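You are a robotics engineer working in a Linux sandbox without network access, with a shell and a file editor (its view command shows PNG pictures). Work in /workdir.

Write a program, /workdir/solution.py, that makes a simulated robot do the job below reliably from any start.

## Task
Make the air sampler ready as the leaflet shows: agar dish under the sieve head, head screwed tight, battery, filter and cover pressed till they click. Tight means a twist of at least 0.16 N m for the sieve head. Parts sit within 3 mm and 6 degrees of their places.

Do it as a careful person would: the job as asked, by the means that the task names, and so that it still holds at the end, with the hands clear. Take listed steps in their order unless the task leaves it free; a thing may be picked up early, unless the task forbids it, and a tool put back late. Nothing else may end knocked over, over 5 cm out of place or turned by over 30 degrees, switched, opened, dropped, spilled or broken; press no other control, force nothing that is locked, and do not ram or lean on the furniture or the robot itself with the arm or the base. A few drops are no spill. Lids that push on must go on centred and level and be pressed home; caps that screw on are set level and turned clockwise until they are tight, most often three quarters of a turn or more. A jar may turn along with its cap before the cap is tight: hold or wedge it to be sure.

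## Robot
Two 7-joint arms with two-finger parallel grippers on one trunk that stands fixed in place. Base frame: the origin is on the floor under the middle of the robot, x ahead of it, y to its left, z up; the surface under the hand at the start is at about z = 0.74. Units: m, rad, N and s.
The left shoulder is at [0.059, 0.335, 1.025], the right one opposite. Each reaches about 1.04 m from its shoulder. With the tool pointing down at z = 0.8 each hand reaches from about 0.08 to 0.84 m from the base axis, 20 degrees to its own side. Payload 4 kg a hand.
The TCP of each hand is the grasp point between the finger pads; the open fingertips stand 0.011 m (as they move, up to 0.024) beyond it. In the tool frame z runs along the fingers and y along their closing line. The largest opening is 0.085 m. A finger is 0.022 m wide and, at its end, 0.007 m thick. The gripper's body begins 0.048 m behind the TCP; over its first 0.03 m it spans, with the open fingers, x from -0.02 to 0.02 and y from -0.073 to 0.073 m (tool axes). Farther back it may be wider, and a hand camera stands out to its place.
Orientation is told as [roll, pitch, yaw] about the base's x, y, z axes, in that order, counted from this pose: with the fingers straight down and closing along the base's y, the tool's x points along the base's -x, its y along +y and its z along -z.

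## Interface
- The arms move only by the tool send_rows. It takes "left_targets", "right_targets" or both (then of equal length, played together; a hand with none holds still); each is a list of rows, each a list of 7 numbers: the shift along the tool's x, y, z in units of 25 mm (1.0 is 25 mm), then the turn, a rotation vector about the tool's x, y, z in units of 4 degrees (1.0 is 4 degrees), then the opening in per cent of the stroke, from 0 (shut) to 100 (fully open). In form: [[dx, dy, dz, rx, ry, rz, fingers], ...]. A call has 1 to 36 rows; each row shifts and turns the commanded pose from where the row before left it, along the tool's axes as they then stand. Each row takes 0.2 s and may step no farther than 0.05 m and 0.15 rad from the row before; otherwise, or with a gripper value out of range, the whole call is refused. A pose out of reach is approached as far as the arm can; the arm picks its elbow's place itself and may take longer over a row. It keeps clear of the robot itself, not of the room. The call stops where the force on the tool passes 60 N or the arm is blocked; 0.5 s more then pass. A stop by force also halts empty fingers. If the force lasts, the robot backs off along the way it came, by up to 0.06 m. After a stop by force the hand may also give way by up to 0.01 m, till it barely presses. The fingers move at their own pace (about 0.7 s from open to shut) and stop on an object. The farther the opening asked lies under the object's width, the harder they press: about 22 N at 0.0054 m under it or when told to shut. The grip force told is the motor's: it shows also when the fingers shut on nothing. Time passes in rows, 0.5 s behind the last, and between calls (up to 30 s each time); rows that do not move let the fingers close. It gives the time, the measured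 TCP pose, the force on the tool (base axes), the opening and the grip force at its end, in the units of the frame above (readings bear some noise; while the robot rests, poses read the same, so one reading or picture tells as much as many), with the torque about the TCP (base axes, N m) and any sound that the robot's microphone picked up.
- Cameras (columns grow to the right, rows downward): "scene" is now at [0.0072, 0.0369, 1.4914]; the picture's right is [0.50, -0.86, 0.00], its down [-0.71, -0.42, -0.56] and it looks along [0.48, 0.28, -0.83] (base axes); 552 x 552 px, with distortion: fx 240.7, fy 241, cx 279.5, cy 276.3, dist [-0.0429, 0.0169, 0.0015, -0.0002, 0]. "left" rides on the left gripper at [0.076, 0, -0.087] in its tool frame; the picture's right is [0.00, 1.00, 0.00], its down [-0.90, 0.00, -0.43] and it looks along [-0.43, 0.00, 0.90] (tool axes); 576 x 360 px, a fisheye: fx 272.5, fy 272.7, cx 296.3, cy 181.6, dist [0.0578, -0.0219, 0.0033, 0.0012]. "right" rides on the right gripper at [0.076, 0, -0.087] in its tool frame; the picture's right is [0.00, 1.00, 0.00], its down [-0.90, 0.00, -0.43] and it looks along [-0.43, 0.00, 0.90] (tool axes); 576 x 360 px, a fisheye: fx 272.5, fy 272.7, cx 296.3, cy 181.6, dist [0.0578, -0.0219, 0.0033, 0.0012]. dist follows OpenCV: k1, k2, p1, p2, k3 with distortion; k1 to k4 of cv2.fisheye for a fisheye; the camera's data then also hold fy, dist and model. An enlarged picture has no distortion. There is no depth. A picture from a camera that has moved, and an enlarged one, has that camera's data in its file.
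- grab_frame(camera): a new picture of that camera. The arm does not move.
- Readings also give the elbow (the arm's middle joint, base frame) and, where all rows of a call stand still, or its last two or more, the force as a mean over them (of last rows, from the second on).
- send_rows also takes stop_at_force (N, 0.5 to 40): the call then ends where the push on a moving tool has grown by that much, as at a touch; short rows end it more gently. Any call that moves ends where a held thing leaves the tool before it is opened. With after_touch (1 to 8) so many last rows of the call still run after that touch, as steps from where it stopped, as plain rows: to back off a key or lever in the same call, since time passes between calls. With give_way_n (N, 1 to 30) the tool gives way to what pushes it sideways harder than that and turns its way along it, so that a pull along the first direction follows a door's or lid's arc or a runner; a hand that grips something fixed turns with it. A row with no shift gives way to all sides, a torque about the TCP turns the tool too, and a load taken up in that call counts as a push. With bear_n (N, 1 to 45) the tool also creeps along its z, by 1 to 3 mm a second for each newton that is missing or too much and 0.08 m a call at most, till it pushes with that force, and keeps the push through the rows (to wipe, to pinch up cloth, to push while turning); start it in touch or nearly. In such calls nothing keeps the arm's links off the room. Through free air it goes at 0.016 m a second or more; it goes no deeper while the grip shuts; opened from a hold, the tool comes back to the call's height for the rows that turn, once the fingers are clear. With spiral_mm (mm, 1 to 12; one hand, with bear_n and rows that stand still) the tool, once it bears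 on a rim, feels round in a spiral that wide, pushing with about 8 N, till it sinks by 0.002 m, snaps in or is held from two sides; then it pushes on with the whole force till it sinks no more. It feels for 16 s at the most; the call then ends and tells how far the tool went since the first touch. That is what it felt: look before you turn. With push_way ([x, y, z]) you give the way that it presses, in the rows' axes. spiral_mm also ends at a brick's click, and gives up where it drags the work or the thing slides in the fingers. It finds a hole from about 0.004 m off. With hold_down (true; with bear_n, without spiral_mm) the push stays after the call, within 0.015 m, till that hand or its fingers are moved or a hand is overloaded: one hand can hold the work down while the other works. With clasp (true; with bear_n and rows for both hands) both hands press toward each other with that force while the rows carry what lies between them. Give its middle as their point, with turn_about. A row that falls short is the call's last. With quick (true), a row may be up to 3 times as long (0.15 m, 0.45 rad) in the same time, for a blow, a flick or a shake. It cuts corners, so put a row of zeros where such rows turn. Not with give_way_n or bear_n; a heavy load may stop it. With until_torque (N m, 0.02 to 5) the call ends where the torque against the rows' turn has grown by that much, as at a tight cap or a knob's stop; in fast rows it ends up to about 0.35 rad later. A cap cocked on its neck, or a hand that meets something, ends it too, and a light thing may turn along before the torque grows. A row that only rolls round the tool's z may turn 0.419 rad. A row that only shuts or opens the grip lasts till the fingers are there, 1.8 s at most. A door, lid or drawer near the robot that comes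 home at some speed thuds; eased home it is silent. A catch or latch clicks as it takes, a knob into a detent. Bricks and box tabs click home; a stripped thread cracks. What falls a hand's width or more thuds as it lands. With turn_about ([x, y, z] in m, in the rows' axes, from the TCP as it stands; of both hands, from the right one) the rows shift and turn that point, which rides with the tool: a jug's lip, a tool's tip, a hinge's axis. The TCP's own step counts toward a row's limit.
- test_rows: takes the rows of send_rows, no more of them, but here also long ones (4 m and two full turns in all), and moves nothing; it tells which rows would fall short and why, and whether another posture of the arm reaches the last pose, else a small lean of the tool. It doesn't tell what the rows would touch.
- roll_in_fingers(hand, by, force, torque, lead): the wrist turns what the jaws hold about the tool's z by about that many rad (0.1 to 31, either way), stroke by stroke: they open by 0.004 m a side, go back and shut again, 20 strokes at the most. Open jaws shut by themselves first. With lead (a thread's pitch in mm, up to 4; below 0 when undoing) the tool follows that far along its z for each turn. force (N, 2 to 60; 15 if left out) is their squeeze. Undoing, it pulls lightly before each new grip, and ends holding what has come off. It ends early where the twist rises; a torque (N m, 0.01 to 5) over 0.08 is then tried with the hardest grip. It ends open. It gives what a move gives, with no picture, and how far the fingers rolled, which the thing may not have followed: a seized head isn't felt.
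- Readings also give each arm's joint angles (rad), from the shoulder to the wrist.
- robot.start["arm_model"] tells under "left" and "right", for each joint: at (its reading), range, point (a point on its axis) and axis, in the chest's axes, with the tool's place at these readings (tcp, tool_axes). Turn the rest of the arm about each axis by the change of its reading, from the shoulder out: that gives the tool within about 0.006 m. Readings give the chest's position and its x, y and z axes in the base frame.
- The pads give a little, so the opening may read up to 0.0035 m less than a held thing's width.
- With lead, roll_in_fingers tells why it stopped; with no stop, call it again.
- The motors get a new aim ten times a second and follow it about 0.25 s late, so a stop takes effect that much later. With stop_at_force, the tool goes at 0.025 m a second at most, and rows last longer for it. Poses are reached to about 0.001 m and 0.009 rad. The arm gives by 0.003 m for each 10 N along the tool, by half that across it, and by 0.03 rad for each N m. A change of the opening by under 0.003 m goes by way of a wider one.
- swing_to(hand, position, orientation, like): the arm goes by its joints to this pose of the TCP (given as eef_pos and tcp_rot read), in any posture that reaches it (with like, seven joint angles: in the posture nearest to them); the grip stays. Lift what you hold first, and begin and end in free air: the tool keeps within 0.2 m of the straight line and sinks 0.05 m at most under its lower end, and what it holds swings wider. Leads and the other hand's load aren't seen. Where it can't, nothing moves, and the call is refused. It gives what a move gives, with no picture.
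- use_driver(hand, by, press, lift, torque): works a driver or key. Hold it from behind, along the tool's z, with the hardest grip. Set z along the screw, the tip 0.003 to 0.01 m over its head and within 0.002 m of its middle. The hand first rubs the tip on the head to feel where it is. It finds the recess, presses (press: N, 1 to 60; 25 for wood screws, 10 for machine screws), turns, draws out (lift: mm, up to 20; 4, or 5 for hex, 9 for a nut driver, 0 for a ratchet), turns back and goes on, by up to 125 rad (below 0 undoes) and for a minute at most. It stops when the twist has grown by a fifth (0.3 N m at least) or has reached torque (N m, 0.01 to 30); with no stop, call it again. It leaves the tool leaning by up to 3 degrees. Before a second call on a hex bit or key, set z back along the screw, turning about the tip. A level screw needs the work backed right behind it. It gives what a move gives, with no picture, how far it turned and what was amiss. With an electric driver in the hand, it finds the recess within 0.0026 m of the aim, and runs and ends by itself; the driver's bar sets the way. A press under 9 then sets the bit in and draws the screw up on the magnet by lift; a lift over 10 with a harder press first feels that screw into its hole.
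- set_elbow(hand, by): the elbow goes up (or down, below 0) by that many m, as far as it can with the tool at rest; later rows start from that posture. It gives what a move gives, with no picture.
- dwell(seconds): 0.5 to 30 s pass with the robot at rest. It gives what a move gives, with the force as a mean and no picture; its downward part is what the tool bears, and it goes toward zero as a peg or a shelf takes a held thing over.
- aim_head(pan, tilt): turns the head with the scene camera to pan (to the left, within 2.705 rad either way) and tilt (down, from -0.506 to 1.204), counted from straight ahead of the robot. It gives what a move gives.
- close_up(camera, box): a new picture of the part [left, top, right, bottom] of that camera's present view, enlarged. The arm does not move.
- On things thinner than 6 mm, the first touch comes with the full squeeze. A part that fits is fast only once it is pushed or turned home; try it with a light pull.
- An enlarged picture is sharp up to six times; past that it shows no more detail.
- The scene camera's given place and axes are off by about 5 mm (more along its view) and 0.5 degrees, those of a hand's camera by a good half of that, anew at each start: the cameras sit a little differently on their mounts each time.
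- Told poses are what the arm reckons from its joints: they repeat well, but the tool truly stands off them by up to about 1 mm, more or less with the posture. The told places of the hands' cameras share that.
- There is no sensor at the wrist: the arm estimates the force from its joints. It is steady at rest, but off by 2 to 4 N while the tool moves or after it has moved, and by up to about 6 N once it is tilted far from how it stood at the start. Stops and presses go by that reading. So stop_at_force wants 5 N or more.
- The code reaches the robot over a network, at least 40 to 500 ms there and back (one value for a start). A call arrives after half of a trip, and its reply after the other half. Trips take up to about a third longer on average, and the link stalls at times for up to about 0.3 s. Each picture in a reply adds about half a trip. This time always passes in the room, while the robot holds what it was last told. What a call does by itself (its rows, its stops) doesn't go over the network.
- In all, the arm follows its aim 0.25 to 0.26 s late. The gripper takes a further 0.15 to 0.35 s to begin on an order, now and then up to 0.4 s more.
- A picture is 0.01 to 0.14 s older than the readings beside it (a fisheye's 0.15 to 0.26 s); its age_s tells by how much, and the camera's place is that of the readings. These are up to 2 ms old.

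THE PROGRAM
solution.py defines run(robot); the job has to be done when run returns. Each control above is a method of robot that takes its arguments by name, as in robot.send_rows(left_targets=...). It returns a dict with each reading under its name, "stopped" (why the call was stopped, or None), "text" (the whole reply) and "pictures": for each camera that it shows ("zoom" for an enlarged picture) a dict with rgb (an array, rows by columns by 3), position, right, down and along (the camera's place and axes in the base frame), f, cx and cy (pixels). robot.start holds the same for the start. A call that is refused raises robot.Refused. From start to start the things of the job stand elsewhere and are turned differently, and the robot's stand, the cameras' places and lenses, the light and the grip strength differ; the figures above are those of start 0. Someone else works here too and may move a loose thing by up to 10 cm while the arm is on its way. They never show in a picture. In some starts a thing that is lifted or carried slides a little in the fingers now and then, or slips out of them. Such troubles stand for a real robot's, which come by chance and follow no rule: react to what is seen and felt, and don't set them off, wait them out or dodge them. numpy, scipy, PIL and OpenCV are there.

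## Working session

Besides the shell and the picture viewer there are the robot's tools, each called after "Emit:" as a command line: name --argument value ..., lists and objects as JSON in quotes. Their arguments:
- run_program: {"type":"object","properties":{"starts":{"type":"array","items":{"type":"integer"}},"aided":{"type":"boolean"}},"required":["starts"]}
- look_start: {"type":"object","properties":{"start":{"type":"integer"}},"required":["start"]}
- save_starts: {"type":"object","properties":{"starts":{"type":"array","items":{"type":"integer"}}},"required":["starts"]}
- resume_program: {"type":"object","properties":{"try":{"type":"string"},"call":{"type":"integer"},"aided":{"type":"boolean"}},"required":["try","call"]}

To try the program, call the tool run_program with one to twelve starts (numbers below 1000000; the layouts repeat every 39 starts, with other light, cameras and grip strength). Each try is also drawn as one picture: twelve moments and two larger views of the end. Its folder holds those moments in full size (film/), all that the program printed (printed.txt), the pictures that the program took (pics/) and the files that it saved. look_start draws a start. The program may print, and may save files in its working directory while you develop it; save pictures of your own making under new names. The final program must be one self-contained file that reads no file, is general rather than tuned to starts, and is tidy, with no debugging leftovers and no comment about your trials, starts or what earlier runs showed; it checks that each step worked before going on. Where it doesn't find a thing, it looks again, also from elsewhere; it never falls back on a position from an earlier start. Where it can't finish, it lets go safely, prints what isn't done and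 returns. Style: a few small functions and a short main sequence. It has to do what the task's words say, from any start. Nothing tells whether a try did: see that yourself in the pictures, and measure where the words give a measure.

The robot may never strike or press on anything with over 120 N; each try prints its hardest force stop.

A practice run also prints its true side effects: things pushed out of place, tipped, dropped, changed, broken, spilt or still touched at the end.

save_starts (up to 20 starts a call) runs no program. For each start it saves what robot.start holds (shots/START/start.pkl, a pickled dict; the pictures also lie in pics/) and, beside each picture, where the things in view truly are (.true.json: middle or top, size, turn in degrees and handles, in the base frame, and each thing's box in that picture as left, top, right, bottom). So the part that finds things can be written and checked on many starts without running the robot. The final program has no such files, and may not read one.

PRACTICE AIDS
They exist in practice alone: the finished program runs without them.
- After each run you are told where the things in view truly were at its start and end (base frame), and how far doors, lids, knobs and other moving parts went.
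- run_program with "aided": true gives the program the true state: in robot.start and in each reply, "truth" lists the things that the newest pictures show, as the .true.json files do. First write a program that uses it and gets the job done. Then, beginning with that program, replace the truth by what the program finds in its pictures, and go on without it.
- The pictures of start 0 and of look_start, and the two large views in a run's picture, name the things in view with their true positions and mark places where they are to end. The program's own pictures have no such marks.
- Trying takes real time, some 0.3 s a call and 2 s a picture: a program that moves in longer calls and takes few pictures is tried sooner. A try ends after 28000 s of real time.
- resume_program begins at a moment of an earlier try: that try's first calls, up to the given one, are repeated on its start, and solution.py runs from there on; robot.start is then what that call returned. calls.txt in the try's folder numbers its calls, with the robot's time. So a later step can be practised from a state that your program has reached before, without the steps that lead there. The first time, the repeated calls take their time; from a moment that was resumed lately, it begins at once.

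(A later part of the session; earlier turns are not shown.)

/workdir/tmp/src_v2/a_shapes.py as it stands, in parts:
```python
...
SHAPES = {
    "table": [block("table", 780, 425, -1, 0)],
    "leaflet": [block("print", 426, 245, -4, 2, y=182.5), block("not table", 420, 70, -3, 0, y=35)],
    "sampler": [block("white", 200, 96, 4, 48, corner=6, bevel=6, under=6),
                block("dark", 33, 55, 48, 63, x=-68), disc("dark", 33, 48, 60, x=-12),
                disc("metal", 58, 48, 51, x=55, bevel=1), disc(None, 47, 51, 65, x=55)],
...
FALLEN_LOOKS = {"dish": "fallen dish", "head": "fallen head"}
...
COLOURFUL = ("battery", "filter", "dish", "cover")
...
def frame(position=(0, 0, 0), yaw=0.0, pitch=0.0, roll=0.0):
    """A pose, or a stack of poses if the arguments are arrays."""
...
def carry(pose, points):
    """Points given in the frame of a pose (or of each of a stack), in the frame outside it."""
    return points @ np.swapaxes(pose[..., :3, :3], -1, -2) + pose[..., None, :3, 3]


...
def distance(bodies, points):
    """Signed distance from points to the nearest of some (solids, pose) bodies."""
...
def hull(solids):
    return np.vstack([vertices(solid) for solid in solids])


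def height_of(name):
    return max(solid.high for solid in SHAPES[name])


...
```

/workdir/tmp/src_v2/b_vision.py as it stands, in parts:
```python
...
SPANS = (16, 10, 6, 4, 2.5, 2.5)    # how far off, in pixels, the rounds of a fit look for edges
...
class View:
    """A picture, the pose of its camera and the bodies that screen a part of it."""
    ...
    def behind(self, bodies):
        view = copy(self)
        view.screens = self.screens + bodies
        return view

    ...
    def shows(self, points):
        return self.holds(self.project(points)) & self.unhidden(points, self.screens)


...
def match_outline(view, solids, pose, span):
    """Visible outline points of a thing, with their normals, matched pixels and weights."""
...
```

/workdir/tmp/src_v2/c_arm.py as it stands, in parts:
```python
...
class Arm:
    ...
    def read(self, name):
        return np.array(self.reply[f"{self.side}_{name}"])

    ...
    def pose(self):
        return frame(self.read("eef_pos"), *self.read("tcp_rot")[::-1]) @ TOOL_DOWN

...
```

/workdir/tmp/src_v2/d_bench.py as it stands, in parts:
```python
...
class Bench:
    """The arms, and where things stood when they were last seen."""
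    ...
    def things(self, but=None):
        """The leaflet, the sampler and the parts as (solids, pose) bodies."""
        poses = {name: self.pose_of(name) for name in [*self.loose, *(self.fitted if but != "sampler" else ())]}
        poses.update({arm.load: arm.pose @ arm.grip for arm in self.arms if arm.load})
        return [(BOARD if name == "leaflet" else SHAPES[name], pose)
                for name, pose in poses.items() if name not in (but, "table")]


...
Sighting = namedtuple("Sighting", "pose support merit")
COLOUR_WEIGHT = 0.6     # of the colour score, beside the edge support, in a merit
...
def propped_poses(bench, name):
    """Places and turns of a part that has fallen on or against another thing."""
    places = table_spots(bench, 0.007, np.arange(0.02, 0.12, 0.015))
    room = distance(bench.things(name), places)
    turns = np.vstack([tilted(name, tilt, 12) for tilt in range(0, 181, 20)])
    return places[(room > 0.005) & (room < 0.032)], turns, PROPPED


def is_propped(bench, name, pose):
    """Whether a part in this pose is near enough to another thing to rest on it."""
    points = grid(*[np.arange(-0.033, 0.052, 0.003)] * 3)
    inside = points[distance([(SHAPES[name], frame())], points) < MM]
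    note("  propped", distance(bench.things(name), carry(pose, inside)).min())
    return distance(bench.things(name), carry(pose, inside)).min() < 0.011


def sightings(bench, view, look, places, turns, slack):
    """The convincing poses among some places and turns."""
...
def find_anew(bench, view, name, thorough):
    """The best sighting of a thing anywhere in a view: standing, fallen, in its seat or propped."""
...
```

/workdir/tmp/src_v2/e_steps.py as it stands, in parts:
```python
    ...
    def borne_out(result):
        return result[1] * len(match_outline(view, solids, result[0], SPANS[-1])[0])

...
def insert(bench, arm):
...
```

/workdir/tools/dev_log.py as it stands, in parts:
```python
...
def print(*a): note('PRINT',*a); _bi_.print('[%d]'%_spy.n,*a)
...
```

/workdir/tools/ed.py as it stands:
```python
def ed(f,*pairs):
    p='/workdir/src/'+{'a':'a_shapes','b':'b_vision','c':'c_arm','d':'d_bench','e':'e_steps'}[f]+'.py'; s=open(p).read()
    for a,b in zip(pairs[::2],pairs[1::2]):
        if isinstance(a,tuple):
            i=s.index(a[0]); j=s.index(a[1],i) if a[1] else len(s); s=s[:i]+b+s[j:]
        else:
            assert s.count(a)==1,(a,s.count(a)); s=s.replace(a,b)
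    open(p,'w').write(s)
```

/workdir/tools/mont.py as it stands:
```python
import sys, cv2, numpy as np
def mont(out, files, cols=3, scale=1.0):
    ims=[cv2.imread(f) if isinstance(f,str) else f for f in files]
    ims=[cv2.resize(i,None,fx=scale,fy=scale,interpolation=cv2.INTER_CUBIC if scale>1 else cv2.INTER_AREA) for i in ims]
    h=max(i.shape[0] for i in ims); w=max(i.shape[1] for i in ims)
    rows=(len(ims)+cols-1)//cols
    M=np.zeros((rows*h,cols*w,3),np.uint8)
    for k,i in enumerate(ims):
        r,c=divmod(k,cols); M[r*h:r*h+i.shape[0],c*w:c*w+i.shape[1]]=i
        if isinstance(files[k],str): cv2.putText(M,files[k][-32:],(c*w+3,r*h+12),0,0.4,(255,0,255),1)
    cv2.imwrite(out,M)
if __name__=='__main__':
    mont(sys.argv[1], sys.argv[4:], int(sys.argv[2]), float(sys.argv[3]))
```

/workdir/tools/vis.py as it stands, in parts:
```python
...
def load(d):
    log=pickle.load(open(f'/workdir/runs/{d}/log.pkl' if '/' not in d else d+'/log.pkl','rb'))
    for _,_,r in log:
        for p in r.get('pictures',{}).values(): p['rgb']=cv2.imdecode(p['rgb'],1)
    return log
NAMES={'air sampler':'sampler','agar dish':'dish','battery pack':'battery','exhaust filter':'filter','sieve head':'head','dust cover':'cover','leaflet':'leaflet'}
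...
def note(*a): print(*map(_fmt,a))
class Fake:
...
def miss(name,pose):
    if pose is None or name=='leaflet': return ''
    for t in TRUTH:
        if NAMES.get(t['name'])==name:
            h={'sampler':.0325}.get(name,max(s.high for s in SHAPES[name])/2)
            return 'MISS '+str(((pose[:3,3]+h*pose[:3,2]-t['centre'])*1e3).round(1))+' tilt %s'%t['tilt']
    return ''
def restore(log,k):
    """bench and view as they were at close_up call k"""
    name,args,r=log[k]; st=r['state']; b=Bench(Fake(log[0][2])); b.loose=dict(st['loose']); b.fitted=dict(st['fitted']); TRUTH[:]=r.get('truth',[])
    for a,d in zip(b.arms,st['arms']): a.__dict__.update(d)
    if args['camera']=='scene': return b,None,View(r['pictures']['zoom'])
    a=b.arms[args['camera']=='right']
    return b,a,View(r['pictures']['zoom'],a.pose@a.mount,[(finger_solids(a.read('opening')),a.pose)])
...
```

View /workdir/tmp/a.png

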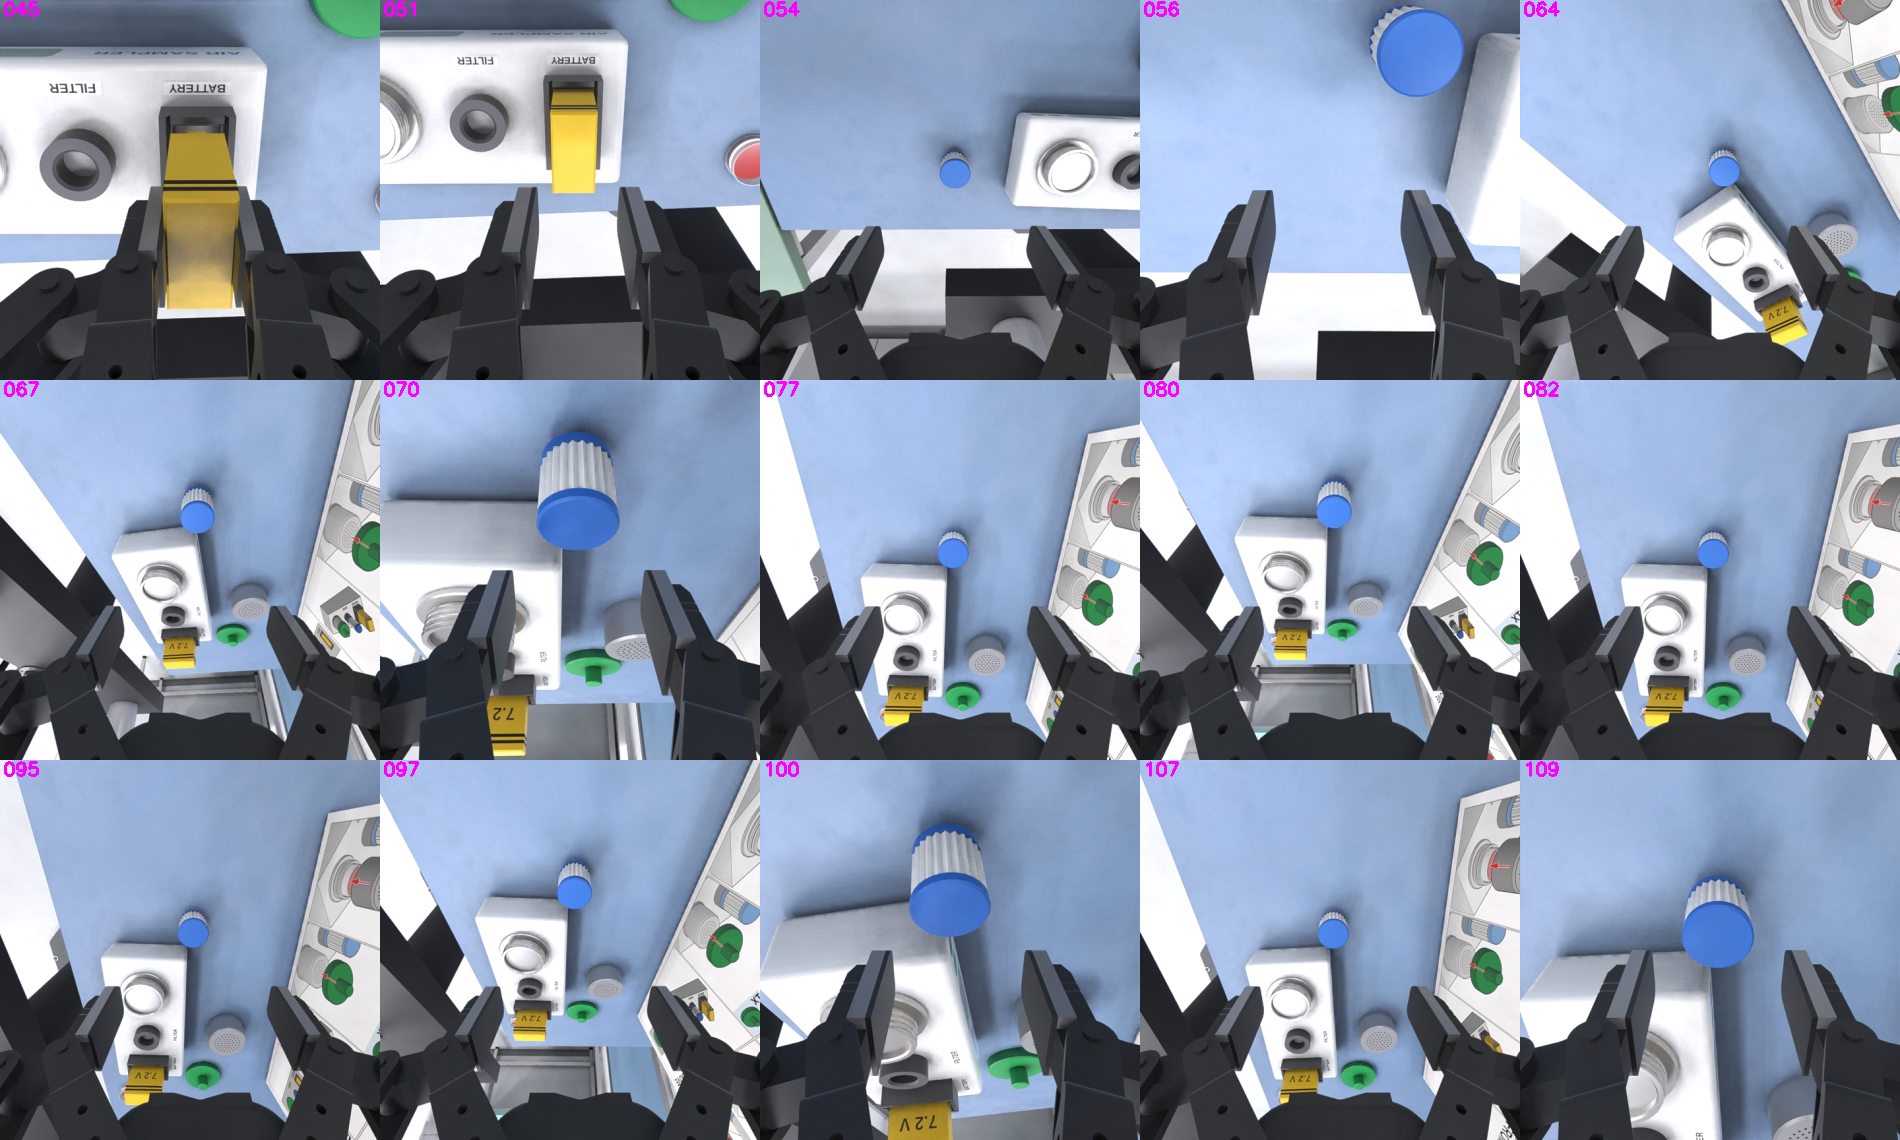

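```bash
cd /workdir/tools; tail -n +40 vis.py; cat > t_replay.py <<'E'
import sys; sys.path.insert(0,'/workdir/tools')
import vis; from vis import *
L=pickle.load(open('/workdir/tools/layouts.pkl','rb'))
vis.miss=lambda *a:''
def pic(d,f):
    p=json.load(open(f'/workdir/runs/{d}/pics/{f}_zoom.json')); p['rgb']=cv2.imread(f'/workdir/runs/{d}/pics/{f}_zoom.png')[...,::-1].copy(); return p
if __name__=='__main__':
    d=sys.argv[1]; s=int(d.split('start')[1])%39; name=sys.argv[2]
    b=Bench(Fake(pickle.load(open(f'/workdir/shots/{s}/start.pkl','rb')))); b.loose={k:v.copy() for k,v in L[s].items()}
    for f in sys.argv[3:]:
        v=View(pic(d,f)); print('==',f); r=find_anew(b,v.behind(b.things(name)),name,True); note('best',*r)
E
python3 t_replay.py 037_start200 filter 056 064 067 070 077 080 095 107; cat t_merit.py
```

```text
TRUTH=[]
def miss(name,pose):
    if pose is None or name=='leaflet': return ''
    for t in TRUTH:
        if NAMES.get(t['name'])==name:
            h={'sampler':.0325}.get(name,max(s.high for s in SHAPES[name])/2)
            return 'MISS '+str(((pose[:3,3]+h*pose[:3,2]-t['centre'])*1e3).round(1))+' tilt %s'%t['tilt']
    return ''
def restore(log,k):
    """bench and view as they were at close_up call k"""
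    name,args,r=log[k]; st=r['state']; b=Bench(Fake(log[0][2])); b.loose=dict(st['loose']); b.fitted=dict(st['fitted']); TRUTH[:]=r.get('truth',[])
    for a,d in zip(b.arms,st['arms']): a.__dict__.update(d)
    if args['camera']=='scene': return b,None,View(r['pictures']['zoom'])
    a=b.arms[args['camera']=='right']
    return b,a,View(r['pictures']['zoom'],a.pose@a.mount,[(finger_solids(a.read('opening')),a.pose)])
def overlay(b,v,scale=1.3):
    im=cv2.resize(v.picture['rgb'][...,::-1],None,fx=scale,fy=scale,interpolation=cv2.INTER_CUBIC)
    P={n:b.pose_of(n) for n in [*b.loose,*b.fitted] if n!='table'}; P.update({a.load:a.pose@a.grip for a in b.arms if a.load})
    for n,pose in P.items():
        pts,nn,found,merit=match_outline(v.behind(b.things(n)),SHAPES[n],pose,2.5); px=v.project(carry(pose,pts)); e=((px-found)*nn).sum(1)
        for p,m,k in zip(px,merit,e):
            cv2.circle(im,tuple(np.round(((p+.5)*scale-.5)*8).astype(int)),7,(0,255,0) if m>.1 and abs(k)<1.2 else (0,200,255) if m>.1 else (0,0,255),-1,cv2.LINE_AA,3)
    return im
== 056
  sighting filter 0.723 0.884 <456.9 414.1 739.9 | -2.6 0.0 -0.0> 
  seat filter 0 <0.0 0.0 0.0 | -0.0 0.0 0.0> 
best <456.9 414.1 739.9 | -2.6 0.0 -0.0> 0.884 1.37
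== 064
  sighting filter 0.832 0.713 <470.2 407.8 740.0 | 1.1 0.0 -0.0> 
  sighting filter 0.85 0.635 <468.0 404.1 789.0 | 0.2 -0.0 -0.0> 
  seat filter 0.298 <-0.1 -0.1 -0.1 | -0.0 -0.1 0.2> 
  sighting filter 0.935 0.685 <471.7 410.1 793.3 | -120.3 -19.1 -0.4> 
  sighting filter 0.905 0.703 <471.3 409.2 790.3 | -120.1 -19.3 -1.3> 
  sighting filter 0.88 0.736 <469.2 406.5 792.5 | -0.0 0.8 -2.5> 
  propped 0.012
  sighting filter 0.802 0.554 <472.5 407.0 790.6 | -179.9 -15.6 6.4> 
  sighting filter 0.799 0.521 <468.1 409.8 790.2 | -59.8 -18.0 -7.0> 
  sighting filter 0.793 0.974 <465.4 391.9 736.4 | 89.7 18.2 4.8> 
  propped 0.00395
  sighting filter 0.773 1 <462.0 392.8 739.8 | 60.6 20.7 -0.3> 
  propped 0.0049
  sighting filter 0.773 1 <458.3 394.7 736.8 | 29.7 19.3 -5.7> 
  propped 0.00546
best <462.0 392.8 739.8 | 60.6 20.7 -0.3> 1 1.51
== 067
  sighting filter 0.811 0.763 <471.3 408.5 740.0 | -0.1 -0.0 -0.0> 
  sighting filter 0.896 0.534 <469.9 403.5 789.0 | -0.0 -0.0 -0.0> 
  seat filter 0.284 <-0.1 -0.0 0.1 | 0.0 -0.1 -0.0> 
  sighting filter 0.911 0.725 <470.0 408.6 786.2 | -89.5 -26.7 0.1> 
  propped 0.000542
  sighting filter 0.861 0.693 <470.9 406.9 794.9 | 0.3 0.6 -2.1> 
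  sighting filter 0.854 0.605 <472.9 412.2 794.5 | -120.2 -26.7 4.7> 
  sighting filter 0.813 0.988 <468.7 379.1 737.9 | 89.9 32.8 1.9> 
  propped -0.000861
  sighting filter 0.8 0.7 <457.4 377.5 741.0 | 60.1 39.4 -2.7> 
  sighting filter 0.774 0.543 <469.4 408.6 791.6 | -60.1 -15.0 -4.3> 
  sighting filter 0.772 0.518 <471.7 398.1 784.8 | 119.1 -6.6 -0.5> 
best <468.7 379.1 737.9 | 89.9 32.8 1.9> 0.988 1.52
== 070
  sighting filter 0.877 0.831 <471.5 409.6 739.9 | -4.1 -0.0 -0.1> 
  seat filter 0.0611 <0.0 0.0 0.1 | -0.0 0.1 -0.0> 
best <471.5 409.6 739.9 | -4.1 -0.0 -0.1> 0.831 1.41
== 077
  sighting filter 0.805 0.76 <471.6 409.8 740.0 | -0.1 0.0 -0.0> 
  sighting filter 0.879 0.627 <471.2 405.8 789.0 | -0.1 -0.0 -0.0> 
  seat filter 0.257 <0.2 0.1 -0.2 | -0.0 0.2 -0.0> 
  sighting filter 0.891 0.681 <471.4 413.0 795.3 | -89.5 -18.1 0.8> 
  sighting filter 0.891 0.681 <471.1 410.9 788.9 | -90.0 -18.4 0.5> 
  sighting filter 0.843 0.726 <469.5 410.5 788.7 | -29.9 -15.6 -11.4> 
  propped 0.00945
  sighting filter 0.827 0.545 <473.8 410.1 789.7 | -150.2 -16.3 6.5> 
  sighting filter 0.807 1 <469.7 393.6 735.8 | 90.4 18.1 2.1> 
  propped 0.00739
  sighting filter 0.784 0.908 <469.7 392.7 742.6 | 88.2 21.7 1.7> 
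  propped 0.00736
  sighting filter 0.747 0.548 <468.9 411.5 795.7 | -30.1 -16.0 -3.8> 
best <469.7 393.6 735.8 | 90.4 18.1 2.1> 1 1.53
== 080
  sighting filter 0.804 0.787 <471.4 409.1 740.0 | 0.5 -0.0 -0.0> 
  seat filter 0.256 <-0.0 0.1 0.0 | -0.0 -0.1 -0.1> 
  sighting filter 0.876 0.588 <470.8 408.3 785.4 | -90.8 -26.0 3.0> 
  sighting filter 0.83 0.701 <471.4 407.7 795.8 | -0.2 0.0 -1.9> 
  sighting filter 0.786 0.906 <467.7 379.3 737.8 | 89.8 32.9 4.2> 
  propped -0.000889
  sighting filter 0.75 0.699 <468.0 396.6 735.0 | 59.8 12.3 -2.0> 
  sighting filter 0.749 0.692 <471.5 408.3 796.6 | -149.4 -1.6 2.0> 
best <467.7 379.3 737.8 | 89.8 32.9 4.2> 0.906 1.42
== 095
  sighting filter 0.804 0.74 <471.8 409.0 740.0 | -0.1 0.0 -0.0> 
  sighting filter 0.857 0.643 <471.3 405.1 789.0 | -0.1 -0.0 -0.0> 
  seat filter 0.21 <0.1 -0.1 -0.1 | -0.0 0.2 0.1> 
  sighting filter 0.897 0.681 <471.2 410.1 788.8 | -90.0 -18.5 0.6> 
  sighting filter 0.881 0.667 <471.6 412.3 795.4 | -89.3 -18.3 0.8> 
  sighting filter 0.825 0.533 <473.9 409.1 789.1 | -150.0 -16.7 6.6> 
  sighting filter 0.824 0.733 <469.6 409.8 788.7 | -29.8 -15.7 -11.6> 
  propped 0.00867
  sighting filter 0.81 1 <469.9 389.5 735.8 | 90.1 21.8 1.8> 
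  propped 0.00525
  sighting filter 0.754 0.524 <469.0 410.6 795.8 | -30.5 -16.4 -3.1> 
  sighting filter 0.75 0.516 <474.6 410.4 795.7 | -149.9 -15.5 2.6> 
  sighting filter 0.725 0.911 <468.6 393.0 742.7 | 58.0 19.4 -7.3> 
  propped 0.0079
best <469.9 389.5 735.8 | 90.1 21.8 1.8> 1 1.53
== 107
  sighting filter 0.782 0.78 <471.6 409.4 740.0 | 0.1 0.0 -0.0> 
  sighting filter 0.87 0.667 <470.9 405.4 789.0 | -0.1 -0.0 -0.0> 
  seat filter 0.217 <0.0 -0.2 -0.1 | 0.0 0.1 0.1> 
  sighting filter 0.904 0.691 <471.0 410.6 789.1 | -90.0 -18.8 0.3> 
  sighting filter 0.889 0.708 <471.4 412.5 795.0 | -89.7 -18.4 0.7> 
  sighting filter 0.836 0.678 <472.9 410.6 789.7 | -150.2 -15.3 11.4> 
  sighting filter 0.833 0.504 <468.4 409.3 788.6 | -30.1 -16.5 -7.1> 
  sighting filter 0.808 1 <470.2 394.1 737.2 | 89.9 17.6 1.6> 
  propped 0.00785
  sighting filter 0.758 0.504 <474.4 410.7 795.0 | -150.0 -16.2 2.7> 
  sighting filter 0.75 0.896 <467.1 393.4 742.0 | 59.7 20.2 -5.0> 
  propped 0.00775
  sighting filter 0.74 0.535 <468.9 410.4 796.4 | -29.9 -13.7 -0.8> 
best <470.2 394.1 737.2 | 89.9 17.6 1.6> 1 1.53
import sys,time; sys.path.insert(0,'/workdir/tools')
import os,warnings; os.environ['OMP_NUM_THREADS']='1'; os.environ['OPENBLAS_NUM_THREADS']='1'; warnings.simplefilter('ignore')
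import vis; from vis import *
from multiprocessing import Pool
cv2.setNumThreads(1); vis.note=lambda *a:None
def job(d):
    log=load(d); out=[]
    for k,(n,a,r) in enumerate(log):
        if n!='close_up' or 'state' not in r or 'leaflet' not in r['state']['loose'] or a['camera']=='scene': continue
        T={NAMES.get(t['name']):t for t in r.get('truth',[])}; st=r['state']
        names=[x for x in COLOURFUL if x in T and x not in st['fitted'] and x not in [q['load'] for q in st['arms']] and T[x]['centre'][2]<.77 and (T[x]['tilt']>30 or (k+len(x))%6==0 or x=='battery' and k%2)]
        if not names: continue
        b,arm,v=restore(log,k)
        for name in names:
            t=T[name]; w=v.behind(b.things(name)); h=height_of(name)/2
            if not w.shows(np.array(t['centre'])): continue
            S=[]
            for look,P in ((name,standing_poses(b,name)),(FALLEN_LOOKS.get(name,name),fallen_poses(b,name))):
                for p,su,m in sightings(b,w,look,*P):
                    ok=np.linalg.norm(p[:3,3]+h*p[:3,2]-t['centre'])<.008 and abs(np.degrees(np.arccos(p[2,2].clip(-1,1)))-t['tilt'])<15
                    S.append((ok,m-su-.05*p[2,2],su,p[2,2]))
            out.append((d,k,name,t['tilt'],np.array(S)))
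    return out
if __name__=='__main__':
    D=[os.path.dirname(f) for f in sorted(glob.glob('/workdir/runs/*/log.pkl')) if f[14:17]>='021']
    R=sum(Pool(2).map(job,D,1),[]); pickle.dump(R,open('/workdir/tmp/merit.pkl','wb')); print(len(D),len(R))
```

```bash
cd /workdir/runs; python3 - <<'E'
import sys,glob; sys.path.insert(0,'/workdir/tools')
from mont import *
ims=[]
for d in ['037_start203','037_start215','037_start221']:
    calls=[l.split() for l in open(d+'/calls.txt') if l[0].isdigit()]
    k=[i for i,c in enumerate(calls) if c[3]=='dwell'][0]
    n=sum(c[3]=='close_up' for c in calls[:k]); Z=sorted(glob.glob(d+'/pics/*_zoom.png'))
    print(d,[z[-12:-9] for z in Z[n-2:n+3]])
    for z in Z[n-2:n+3]:
        im=cv2.resize(cv2.imread(z),(340,340),interpolation=cv2.INTER_AREA); cv2.putText(im,d[-3:]+' '+z[-12:-9],(3,15),0,.6,(255,0,255),2); ims.append(im)
mont('/workdir/tmp/a.png',ims,5)
E
cat ../tools/t_prop.py
```

```text
037_start203 ['056', '059', '066', '068', '074']
037_start215 ['055', '057', '065', '067', '070']
037_start221 ['050', '052', '060', '063', '065']
import warnings,time; warnings.simplefilter('ignore')
from vis import *
log=load('019_start17'); ims=[]
for k in (92,94,102,103,105,107,117,125):
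    b,a,v=restore(log,k); b.loose['dish']=frame([.565,.105,.755],pitch=np.pi); print('--',k); t=time.time()
    s=find_anew(b,v.behind(b.things('battery')),'battery',True); print('%.1f s'%(time.time()-t),s.support,miss('battery',s.pose))
    if s.support: b.loose['battery']=s.pose
    px=v.project(np.array([.54,.12,.76]))*2; im=overlay(b,v,2); x,y=px.astype(int).clip(140); ims.append(im[y-140:y+140,x-140:x+140])
mont('/workdir/tmp/a.png',ims,4)
```

View /workdir/tmp/a.png

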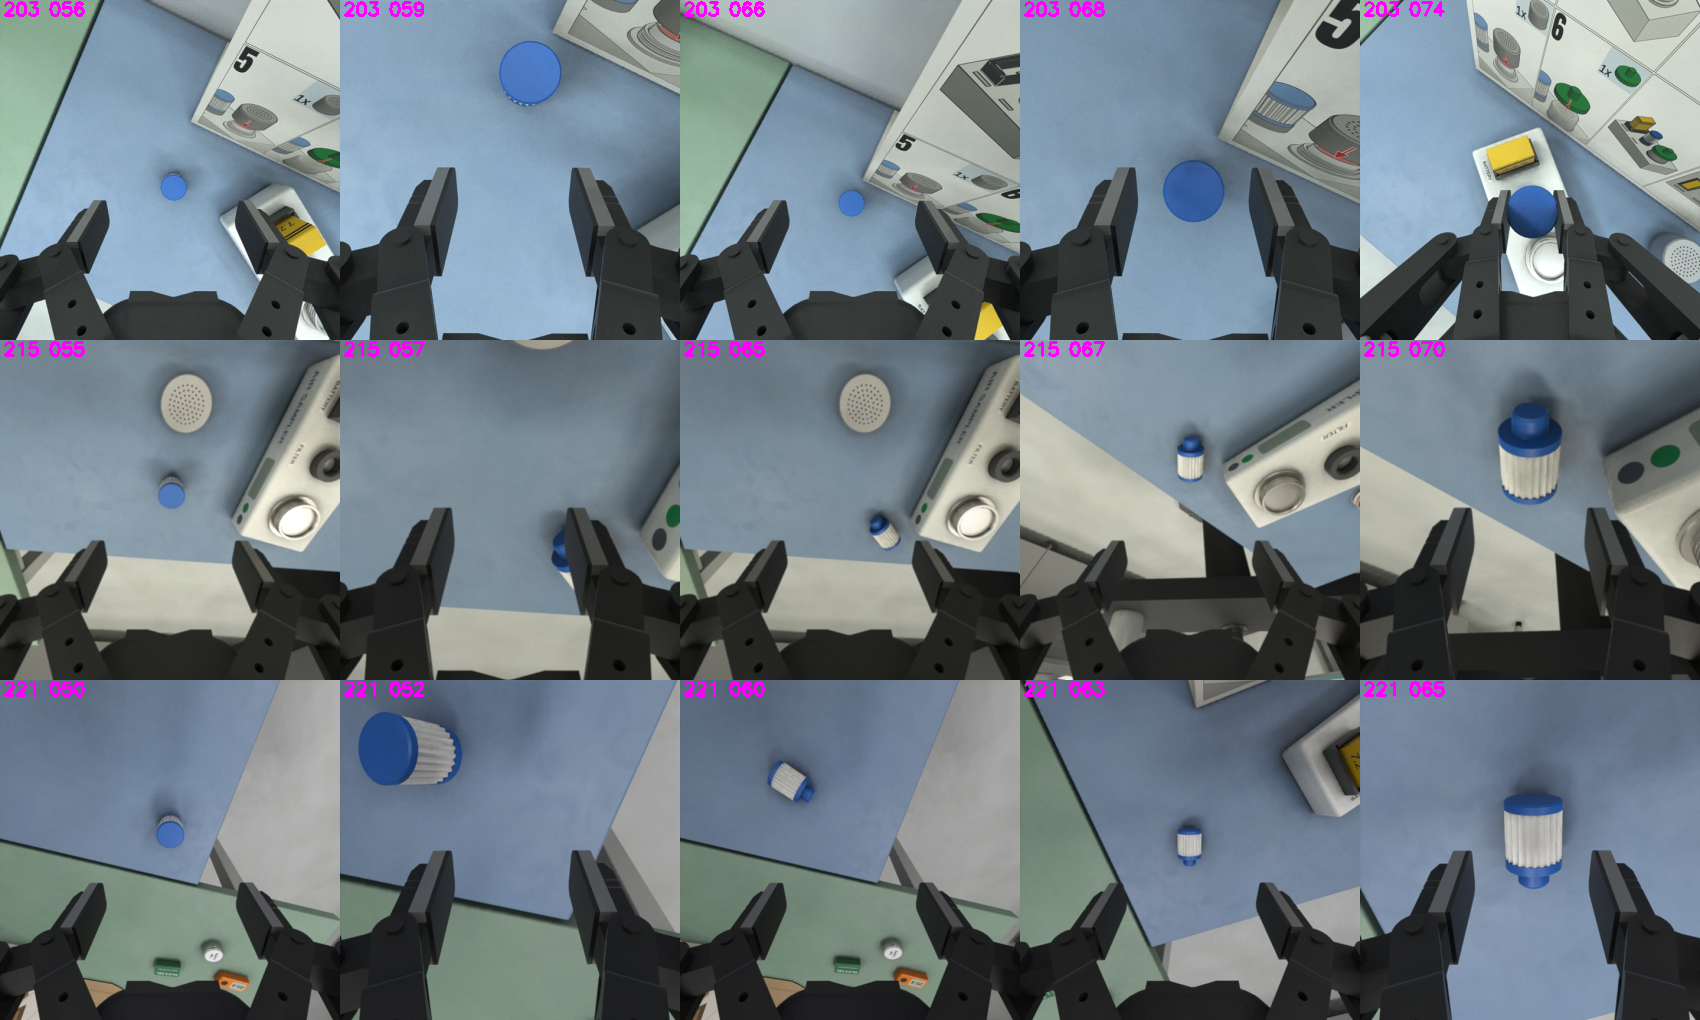

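```bash
cd /workdir/tools; cat > t_prop2.py <<'E'
import sys,time; sys.path.insert(0,'/workdir/tools')
import os,warnings; os.environ['OMP_NUM_THREADS']='1'; os.environ['OPENBLAS_NUM_THREADS']='1'; warnings.simplefilter('ignore')
import vis; from vis import *
from multiprocessing import Pool
cv2.setNumThreads(1); vis.note=lambda *a:None
def job(d):
    log=load(d); out=[]
    for k,(n,a,r) in enumerate(log):
        if n!='close_up' or 'state' not in r or 'leaflet' not in r['state']['loose'] or 'sampler' not in r['state']['loose'] or a['camera']=='scene': continue
        T={NAMES.get(t['name']):t for t in r.get('truth',[])}; st=r['state']
        names=[x for x in COLOURFUL if x in T and x not in st['fitted'] and x not in [q['load'] for q in st['arms']] and not any(q['load'] for q in st['arms'])]
        if not names: continue
        b=Bench(Fake(log[0][2])); b.loose=dict(st['loose']); b.fitted=dict(st['fitted'])
        names=[x for x in names if distance(b.things(x),np.array([T[x]['centre']]))[0]<.05]
        if not names: continue
        b,arm,v=restore(log,k)
        for name in names:
            t=T[name]; w=v.behind(b.things(name)); h=height_of(name)/2
            if not w.shows(np.array(t['centre'])): continue
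            S=[]
            for kind,(look,P) in enumerate(((name,standing_poses),(FALLEN_LOOKS.get(name,name),fallen_poses),(name,propped_poses))):
                if kind==2 and max([s[3] for s in S],default=0)>=.8: continue
                for p,su,m in sightings(b,w,look,*P(b,name)):
                    if kind==2 and not (su>.72 and is_propped(b,name,p)): continue
                    ok=np.linalg.norm(p[:3,3]+h*p[:3,2]-t['centre'])<.008 and abs(np.degrees(np.arccos(p[2,2].clip(-1,1)))-t['tilt'])<12
                    S.append((kind,ok,m,su,len(match_outline(w,SHAPES[look],p,2.5)[0]),np.degrees(np.arccos(p[2,2].clip(-1,1))),1e3*(carry(p,hull(SHAPES[name]))[:,2].min()-.74)))
            out.append((d[14:],k,name,t['tilt'],t['centre'][2],np.array(S).reshape(-1,7)))
    return out
if __name__=='__main__':
    D=[os.path.dirname(f) for f in sorted(glob.glob('/workdir/runs/*/log.pkl')) if f[14:17]>='019']
    R=sum(Pool(2).map(job,D,1),[]); pickle.dump(R,open('/workdir/tmp/prop2.pkl','wb')); print(len(D),len(R))
E
time python3 t_prop2.py
```

```text
95 272
real	2m16.029s
user	4m24.322s
sys	0m2.253s
```

```bash
cd /workdir; python3 - <<'E'
import pickle,numpy as np
np.set_printoptions(precision=2,suppress=True,linewidth=200)
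R=pickle.load(open('tmp/prop2.pkl','rb'))
for d,k,n,tilt,z,S in R:
    P=S[S[:,0]==2]; Q=S[S[:,0]<2]
    if not len(P): continue
    p=P[P[:,2].argmax()]; q=Q[Q[:,2].argmax()] if len(Q) else np.zeros(7)
    if p[2]>q[2]: print(d,k,n,tilt,z,'table ok%d m%.2f s%.2f L%3d t%3d'%tuple(q[1:6]),'| prop ok%d m%.2f s%.2f L%3d t%3d low%.0f'%tuple(p[1:7]),'ratio %.2f'%(p[3]*p[4]/(q[3]*q[4]+1e-3)) if q[2] else '')
E
```

```text
023_start40 20 battery 1 0.814 table ok0 m0.00 s0.00 L  0 t  0 | prop ok1 m1.50 s0.96 L109 t  2 low51 
```

```bash
cd /workdir/tools; cat > /workdir/tmp/q3.py <<'E'
import sys,warnings; sys.path.insert(0,'/workdir/tools'); warnings.simplefilter('ignore')
from t_replay import *
from vis import miss as _m
vis.note=lambda *a:None
def show(b,w,name):
    for kind,(look,P) in enumerate(((name,standing_poses),(FALLEN_LOOKS.get(name,name),fallen_poses),(name,propped_poses))):
        for p,su,m in sorted(sightings(b,w,look,*P(b,name)),key=lambda s:-s[2])[:3]:
            if kind==2 and not (su>.72 and is_propped(b,name,p)): continue
            n=len(match_outline(w,SHAPES[look],p,2.5)[0])
            print('  ',kind,'m%.2f s%.2f L%d B%.0f tilt%.0f low%.0f'%(m,su,n,n*su,np.degrees(np.arccos(p[2,2].clip(-1,1))),1e3*(carry(p,hull(SHAPES[name]))[:,2].min()-.74)),miss(name,p))
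b=Bench(Fake(pickle.load(open(f'/workdir/shots/5/start.pkl','rb')))); b.loose={k:v.copy() for k,v in L[5].items()}
for f in '064 067 070 077 080 095 100 107 109'.split():
    print(f); show(b,View(pic('037_start200',f)).behind(b.things('filter')),'filter')
log=load('019_start17')
for k in (92,94,102,103,105,107,117,125):
    b,a,v=restore(log,k); b.loose['dish']=frame([.565,.105,.755],pitch=np.pi); print('--',k)
    show(b,v.behind(b.things('battery')),'battery')
E
python3 /workdir/tmp/q3.py
```

```text
064
   0 m1.26 s0.71 L101 B72 tilt0 low-0 
   1 m1.10 s0.63 L126 B80 tilt180 low-0 
   2 m1.51 s1.00 L49 B49 tilt21 low-3 
   2 m1.51 s1.00 L79 B79 tilt20 low-6 
   2 m1.50 s0.97 L78 B76 tilt19 low-6 
067
   0 m1.30 s0.76 L118 B90 tilt0 low-0 
   1 m1.02 s0.53 L148 B79 tilt180 low0 
   2 m1.52 s0.99 L83 B82 tilt33 low-7 
   2 m1.23 s0.72 L120 B87 tilt153 low-4 
070
   0 m1.41 s0.83 L296 B246 tilt0 low-0 
077
   0 m1.29 s0.76 L100 B76 tilt0 low-0 
   1 m1.10 s0.63 L126 B79 tilt180 low0 
   2 m1.53 s1.00 L65 B65 tilt18 low-7 
   2 m1.42 s0.91 L66 B60 tilt22 low-1 
   2 m1.19 s0.73 L115 B84 tilt161 low-3 
080
   0 m1.32 s0.79 L124 B98 tilt0 low-0 
   2 m1.42 s0.91 L87 B79 tilt33 low-7 
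095
   0 m1.27 s0.74 L100 B74 tilt0 low-0 
   1 m1.11 s0.64 L126 B81 tilt180 low0 
   2 m1.53 s1.00 L63 B63 tilt22 low-7 
   2 m1.39 s0.91 L78 B71 tilt21 low-0 
   2 m1.18 s0.73 L114 B84 tilt161 low-3 
100
   0 m1.43 s0.87 L284 B247 tilt0 low-0 
107
   0 m1.30 s0.78 L100 B78 tilt0 low-0 
   1 m1.14 s0.67 L126 B84 tilt180 low0 
   2 m1.53 s1.00 L64 B64 tilt18 low-5 
   2 m1.39 s0.90 L78 B70 tilt21 low-1 
109
   0 m1.39 s0.85 L236 B201 tilt0 low-0 
-- 92
   0 m1.14 s0.65 L124 B80 tilt0 low0 MISS [ 3.4 10.2  6.4] tilt 111
   0 m1.05 s0.60 L124 B75 tilt0 low-0 MISS [-14.9   6.5   6.4] tilt 111
   1 m1.20 s0.75 L126 B95 tilt90 low0 MISS [-3.5  1.6 -7.8] tilt 111
   1 m1.11 s0.72 L67 B48 tilt180 low0 MISS [-0.1 11.8  6.4] tilt 111
   1 m0.95 s0.56 L68 B38 tilt180 low-0 MISS [-13.2  10.    6.3] tilt 111
   2 m1.30 s0.80 L132 B106 tilt127 low0 MISS [-1.9  1.7  4.5] tilt 111
-- 94
-- 102
   2 m1.33 s0.84 L219 B184 tilt118 low-1 MISS [ 1.  -0.6  1. ] tilt 111
-- 103
   2 m1.33 s0.83 L216 B179 tilt118 low-1 MISS [ 0.8 -0.9  0.8] tilt 111
-- 105
   0 m1.08 s0.60 L127 B76 tilt0 low-0 MISS [ 3.  14.4  6.4] tilt 111
   0 m1.04 s0.61 L134 B81 tilt0 low-0 MISS [-11.4   9.8   6.3] tilt 111
   1 m1.21 s0.78 L147 B114 tilt90 low-0 MISS [-2.8 -0.7 -7.8] tilt 111
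   1 m1.05 s0.65 L110 B72 tilt180 low-0 MISS [ 1.1 10.5  6.4] tilt 111
   2 m1.23 s0.76 L134 B102 tilt128 low-3 MISS [0.1 2.3 3.8] tilt 111
-- 107
   2 m1.28 s0.85 L207 B175 tilt120 low-0 MISS [ 4.6 -0.2  3.2] tilt 111
   2 m1.19 s0.73 L214 B157 tilt100 low6 MISS [3.7 0.7 2.6] tilt 111
-- 117
   2 m1.35 s0.85 L218 B185 tilt118 low-1 MISS [ 0.8 -0.8  1.5] tilt 111
-- 125
   2 m1.34 s0.85 L216 B183 tilt118 low-1 MISS [ 0.7 -0.3  1.9] tilt 111
```

```bash
cd /workdir/tools; python3 - <<'E'
from ed import ed
ed('b','''def best_fit(fits):''','''def borne_out(view, solids, pose, support):
    """How many points of a thing's outline lie on edges of the picture."""
    return support * len(match_outline(view, solids, pose, SPANS[-1])[0])


def best_fit(fits):''')
ed('e',('''    def borne_out(result):''','''    tool, solids = arm.pose'''),'''    def edges(result):
        return borne_out(view, solids, *result)

''','key=borne_out)','key=edges)','borne_out(other) > 1.1 * borne_out((pose, support))','edges(other) > 1.1 * edges((pose, support))')
ed('d','"pose support merit")','"pose support edges merit")',
'yield Sighting(pose, support, COLOUR_WEIGHT * score + support + 0.05 * pose[2, 2])','''yield Sighting(pose, support, borne_out(view, solids, pose, support),
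                           COLOUR_WEIGHT * score + support + 0.05 * pose[2, 2])''',
'yield Sighting(pose, support, COLOUR_WEIGHT * score + support)','yield Sighting(pose, support, 0, COLOUR_WEIGHT * score + support)',
'Sighting(None, 0, 0)','Sighting(None, 0, 0, 0)',
'''        seen += [sighting for sighting in sightings(bench, view, name, *propped_poses(bench, name))
                 if sighting.support > 0.72 and is_propped(bench, name, sighting.pose)]''',
'''        to_beat = 1.1 * max(sighting.edges for sighting in seen)
        seen += [sighting for sighting in sightings(bench, view, name, *propped_poses(bench, name))
                 if sighting.support > 0.72 and sighting.edges > to_beat and is_propped(bench, name, sighting.pose)]''')
ed('d','yield Sighting(pose, support, 0, COLOUR_WEIGHT * score + support)','''yield Sighting(pose, support, borne_out(view, SHAPES[name], pose, support),
                           COLOUR_WEIGHT * score + support)''')
E
python3 t_replay.py 037_start200 filter 056 064 067 070 077 080 095 107 | grep best; python3 t_prop.py | grep " s "; python3 - <<'E'
import pickle,numpy as np
R=pickle.load(open('/workdir/tmp/prop2.pkl','rb'))
bad=0
for d,k,n,tilt,z,S in R:
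    Q=S[S[:,0]<2]
    if z<.77 and (not len(Q) or not Q[Q[:,2].argmax(),1]): bad+=1; print(d,k,n,tilt,z,len(Q) and Q[Q[:,2].argmax()].round(2))
print(bad,len(R))
E
```

```text
best <456.9 414.1 739.9 | -2.6 0.0 -0.0> 0.884 229 1.37
best <470.2 407.8 740.0 | 1.1 0.0 -0.0> 0.713 72 1.26
best <471.3 408.5 740.0 | -0.1 -0.0 -0.0> 0.763 90 1.3
best <471.5 409.6 739.9 | -4.1 -0.0 -0.1> 0.831 246 1.41
best <471.6 409.8 740.0 | -0.1 0.0 -0.0> 0.76 76 1.29
best <471.4 409.1 740.0 | 0.5 -0.0 -0.0> 0.787 97.6 1.32
best <471.8 409.0 740.0 | -0.1 0.0 -0.0> 0.74 74 1.27
best <471.6 409.4 740.0 | 0.1 0.0 -0.0> 0.78 78 1.3
3.5 s 0.803030303030303 MISS [-1.9  1.7  4.5] tilt 111
3.9 s 0 
3.9 s 0.8379629629629629 MISS [ 1.  -0.6  1. ] tilt 111
3.8 s 0.8309859154929577 MISS [ 0.8 -0.9  0.8] tilt 111
3.0 s 0.777027027027027 MISS [-2.8 -0.7 -7.8] tilt 111
3.9 s 0.84688995215311 MISS [ 4.6 -0.2  3.2] tilt 111
3.8 s 0.847926267281106 MISS [ 0.8 -0.8  1.5] tilt 111
3.8 s 0.8472222222222222 MISS [ 0.7 -0.3  1.9] tilt 111
019_start17 94 dish 180 0.747 0
019_start17 95 dish 180 0.747 0
019_start17 105 dish 180 0.747 0
019_start17 107 dish 180 0.747 0
019_start17 108 dish 180 0.747 0
021_start19 45 filter 0 0.764 0
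024_start43 19 filter 0 0.764 0
026_start82 19 filter 0 0.764 0
027_start121 62 filter 180 0.764 0
027_start97 19 filter 0 0.764 0
034_start18 19 dish 0 0.747 0
11 272
```

```bash
cd /workdir/tools; cat > t_trouble.py <<'E'
import sys,glob; sys.path.insert(0,'/workdir/tools')
from mont import *
ims=[]; before,after=int(sys.argv[1]),int(sys.argv[2])
for d in sys.argv[3:]:
    d='/workdir/runs/'+d
    calls=[l.split() for l in open(d+'/calls.txt') if l[0].isdigit()]
    ns=sorted({sum(c[3]=='close_up' for c in calls[:k]) for k,c in enumerate(calls) if c[3]=='dwell'})[:-1]
    Z=sorted(glob.glob(d+'/pics/*_zoom.png'))
    print(d,ns,open(d+'/printed.txt').read())
    for n in ns:
        row=Z[n-before:n+after]
        for z in row:
            im=cv2.resize(cv2.imread(z),(280,280),interpolation=cv2.INTER_AREA); cv2.putText(im,d[-3:]+' '+z[-12:-9],(3,15),0,.6,(255,0,255),2); ims.append(im)
        ims+=[ims[-1]*0]*(before+after-len(row))
mont('/workdir/tmp/a.png',ims,before+after)
E
python3 t_trouble.py 2 4 037_start206 037_start212 037_start228
```

```text
/workdir/runs/037_start206 [15, 30] Trouble: stopped in row 5 (left hand): the held thing left the tool; the commanded pose is now the measured one
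Trouble: the left fingers did not close on the part
The air sampler is ready.

/workdir/runs/037_start212 [27] Trouble: stopped in row 6 (left hand): the held thing left the tool; the commanded pose is now the measured one
The air sampler is ready.

/workdir/runs/037_start228 [9, 28] Trouble: stopped in row 5 (left hand): the held thing left the tool; the commanded pose is now the measured one
Trouble: the left hand has no clear way
The air sampler is ready.
```

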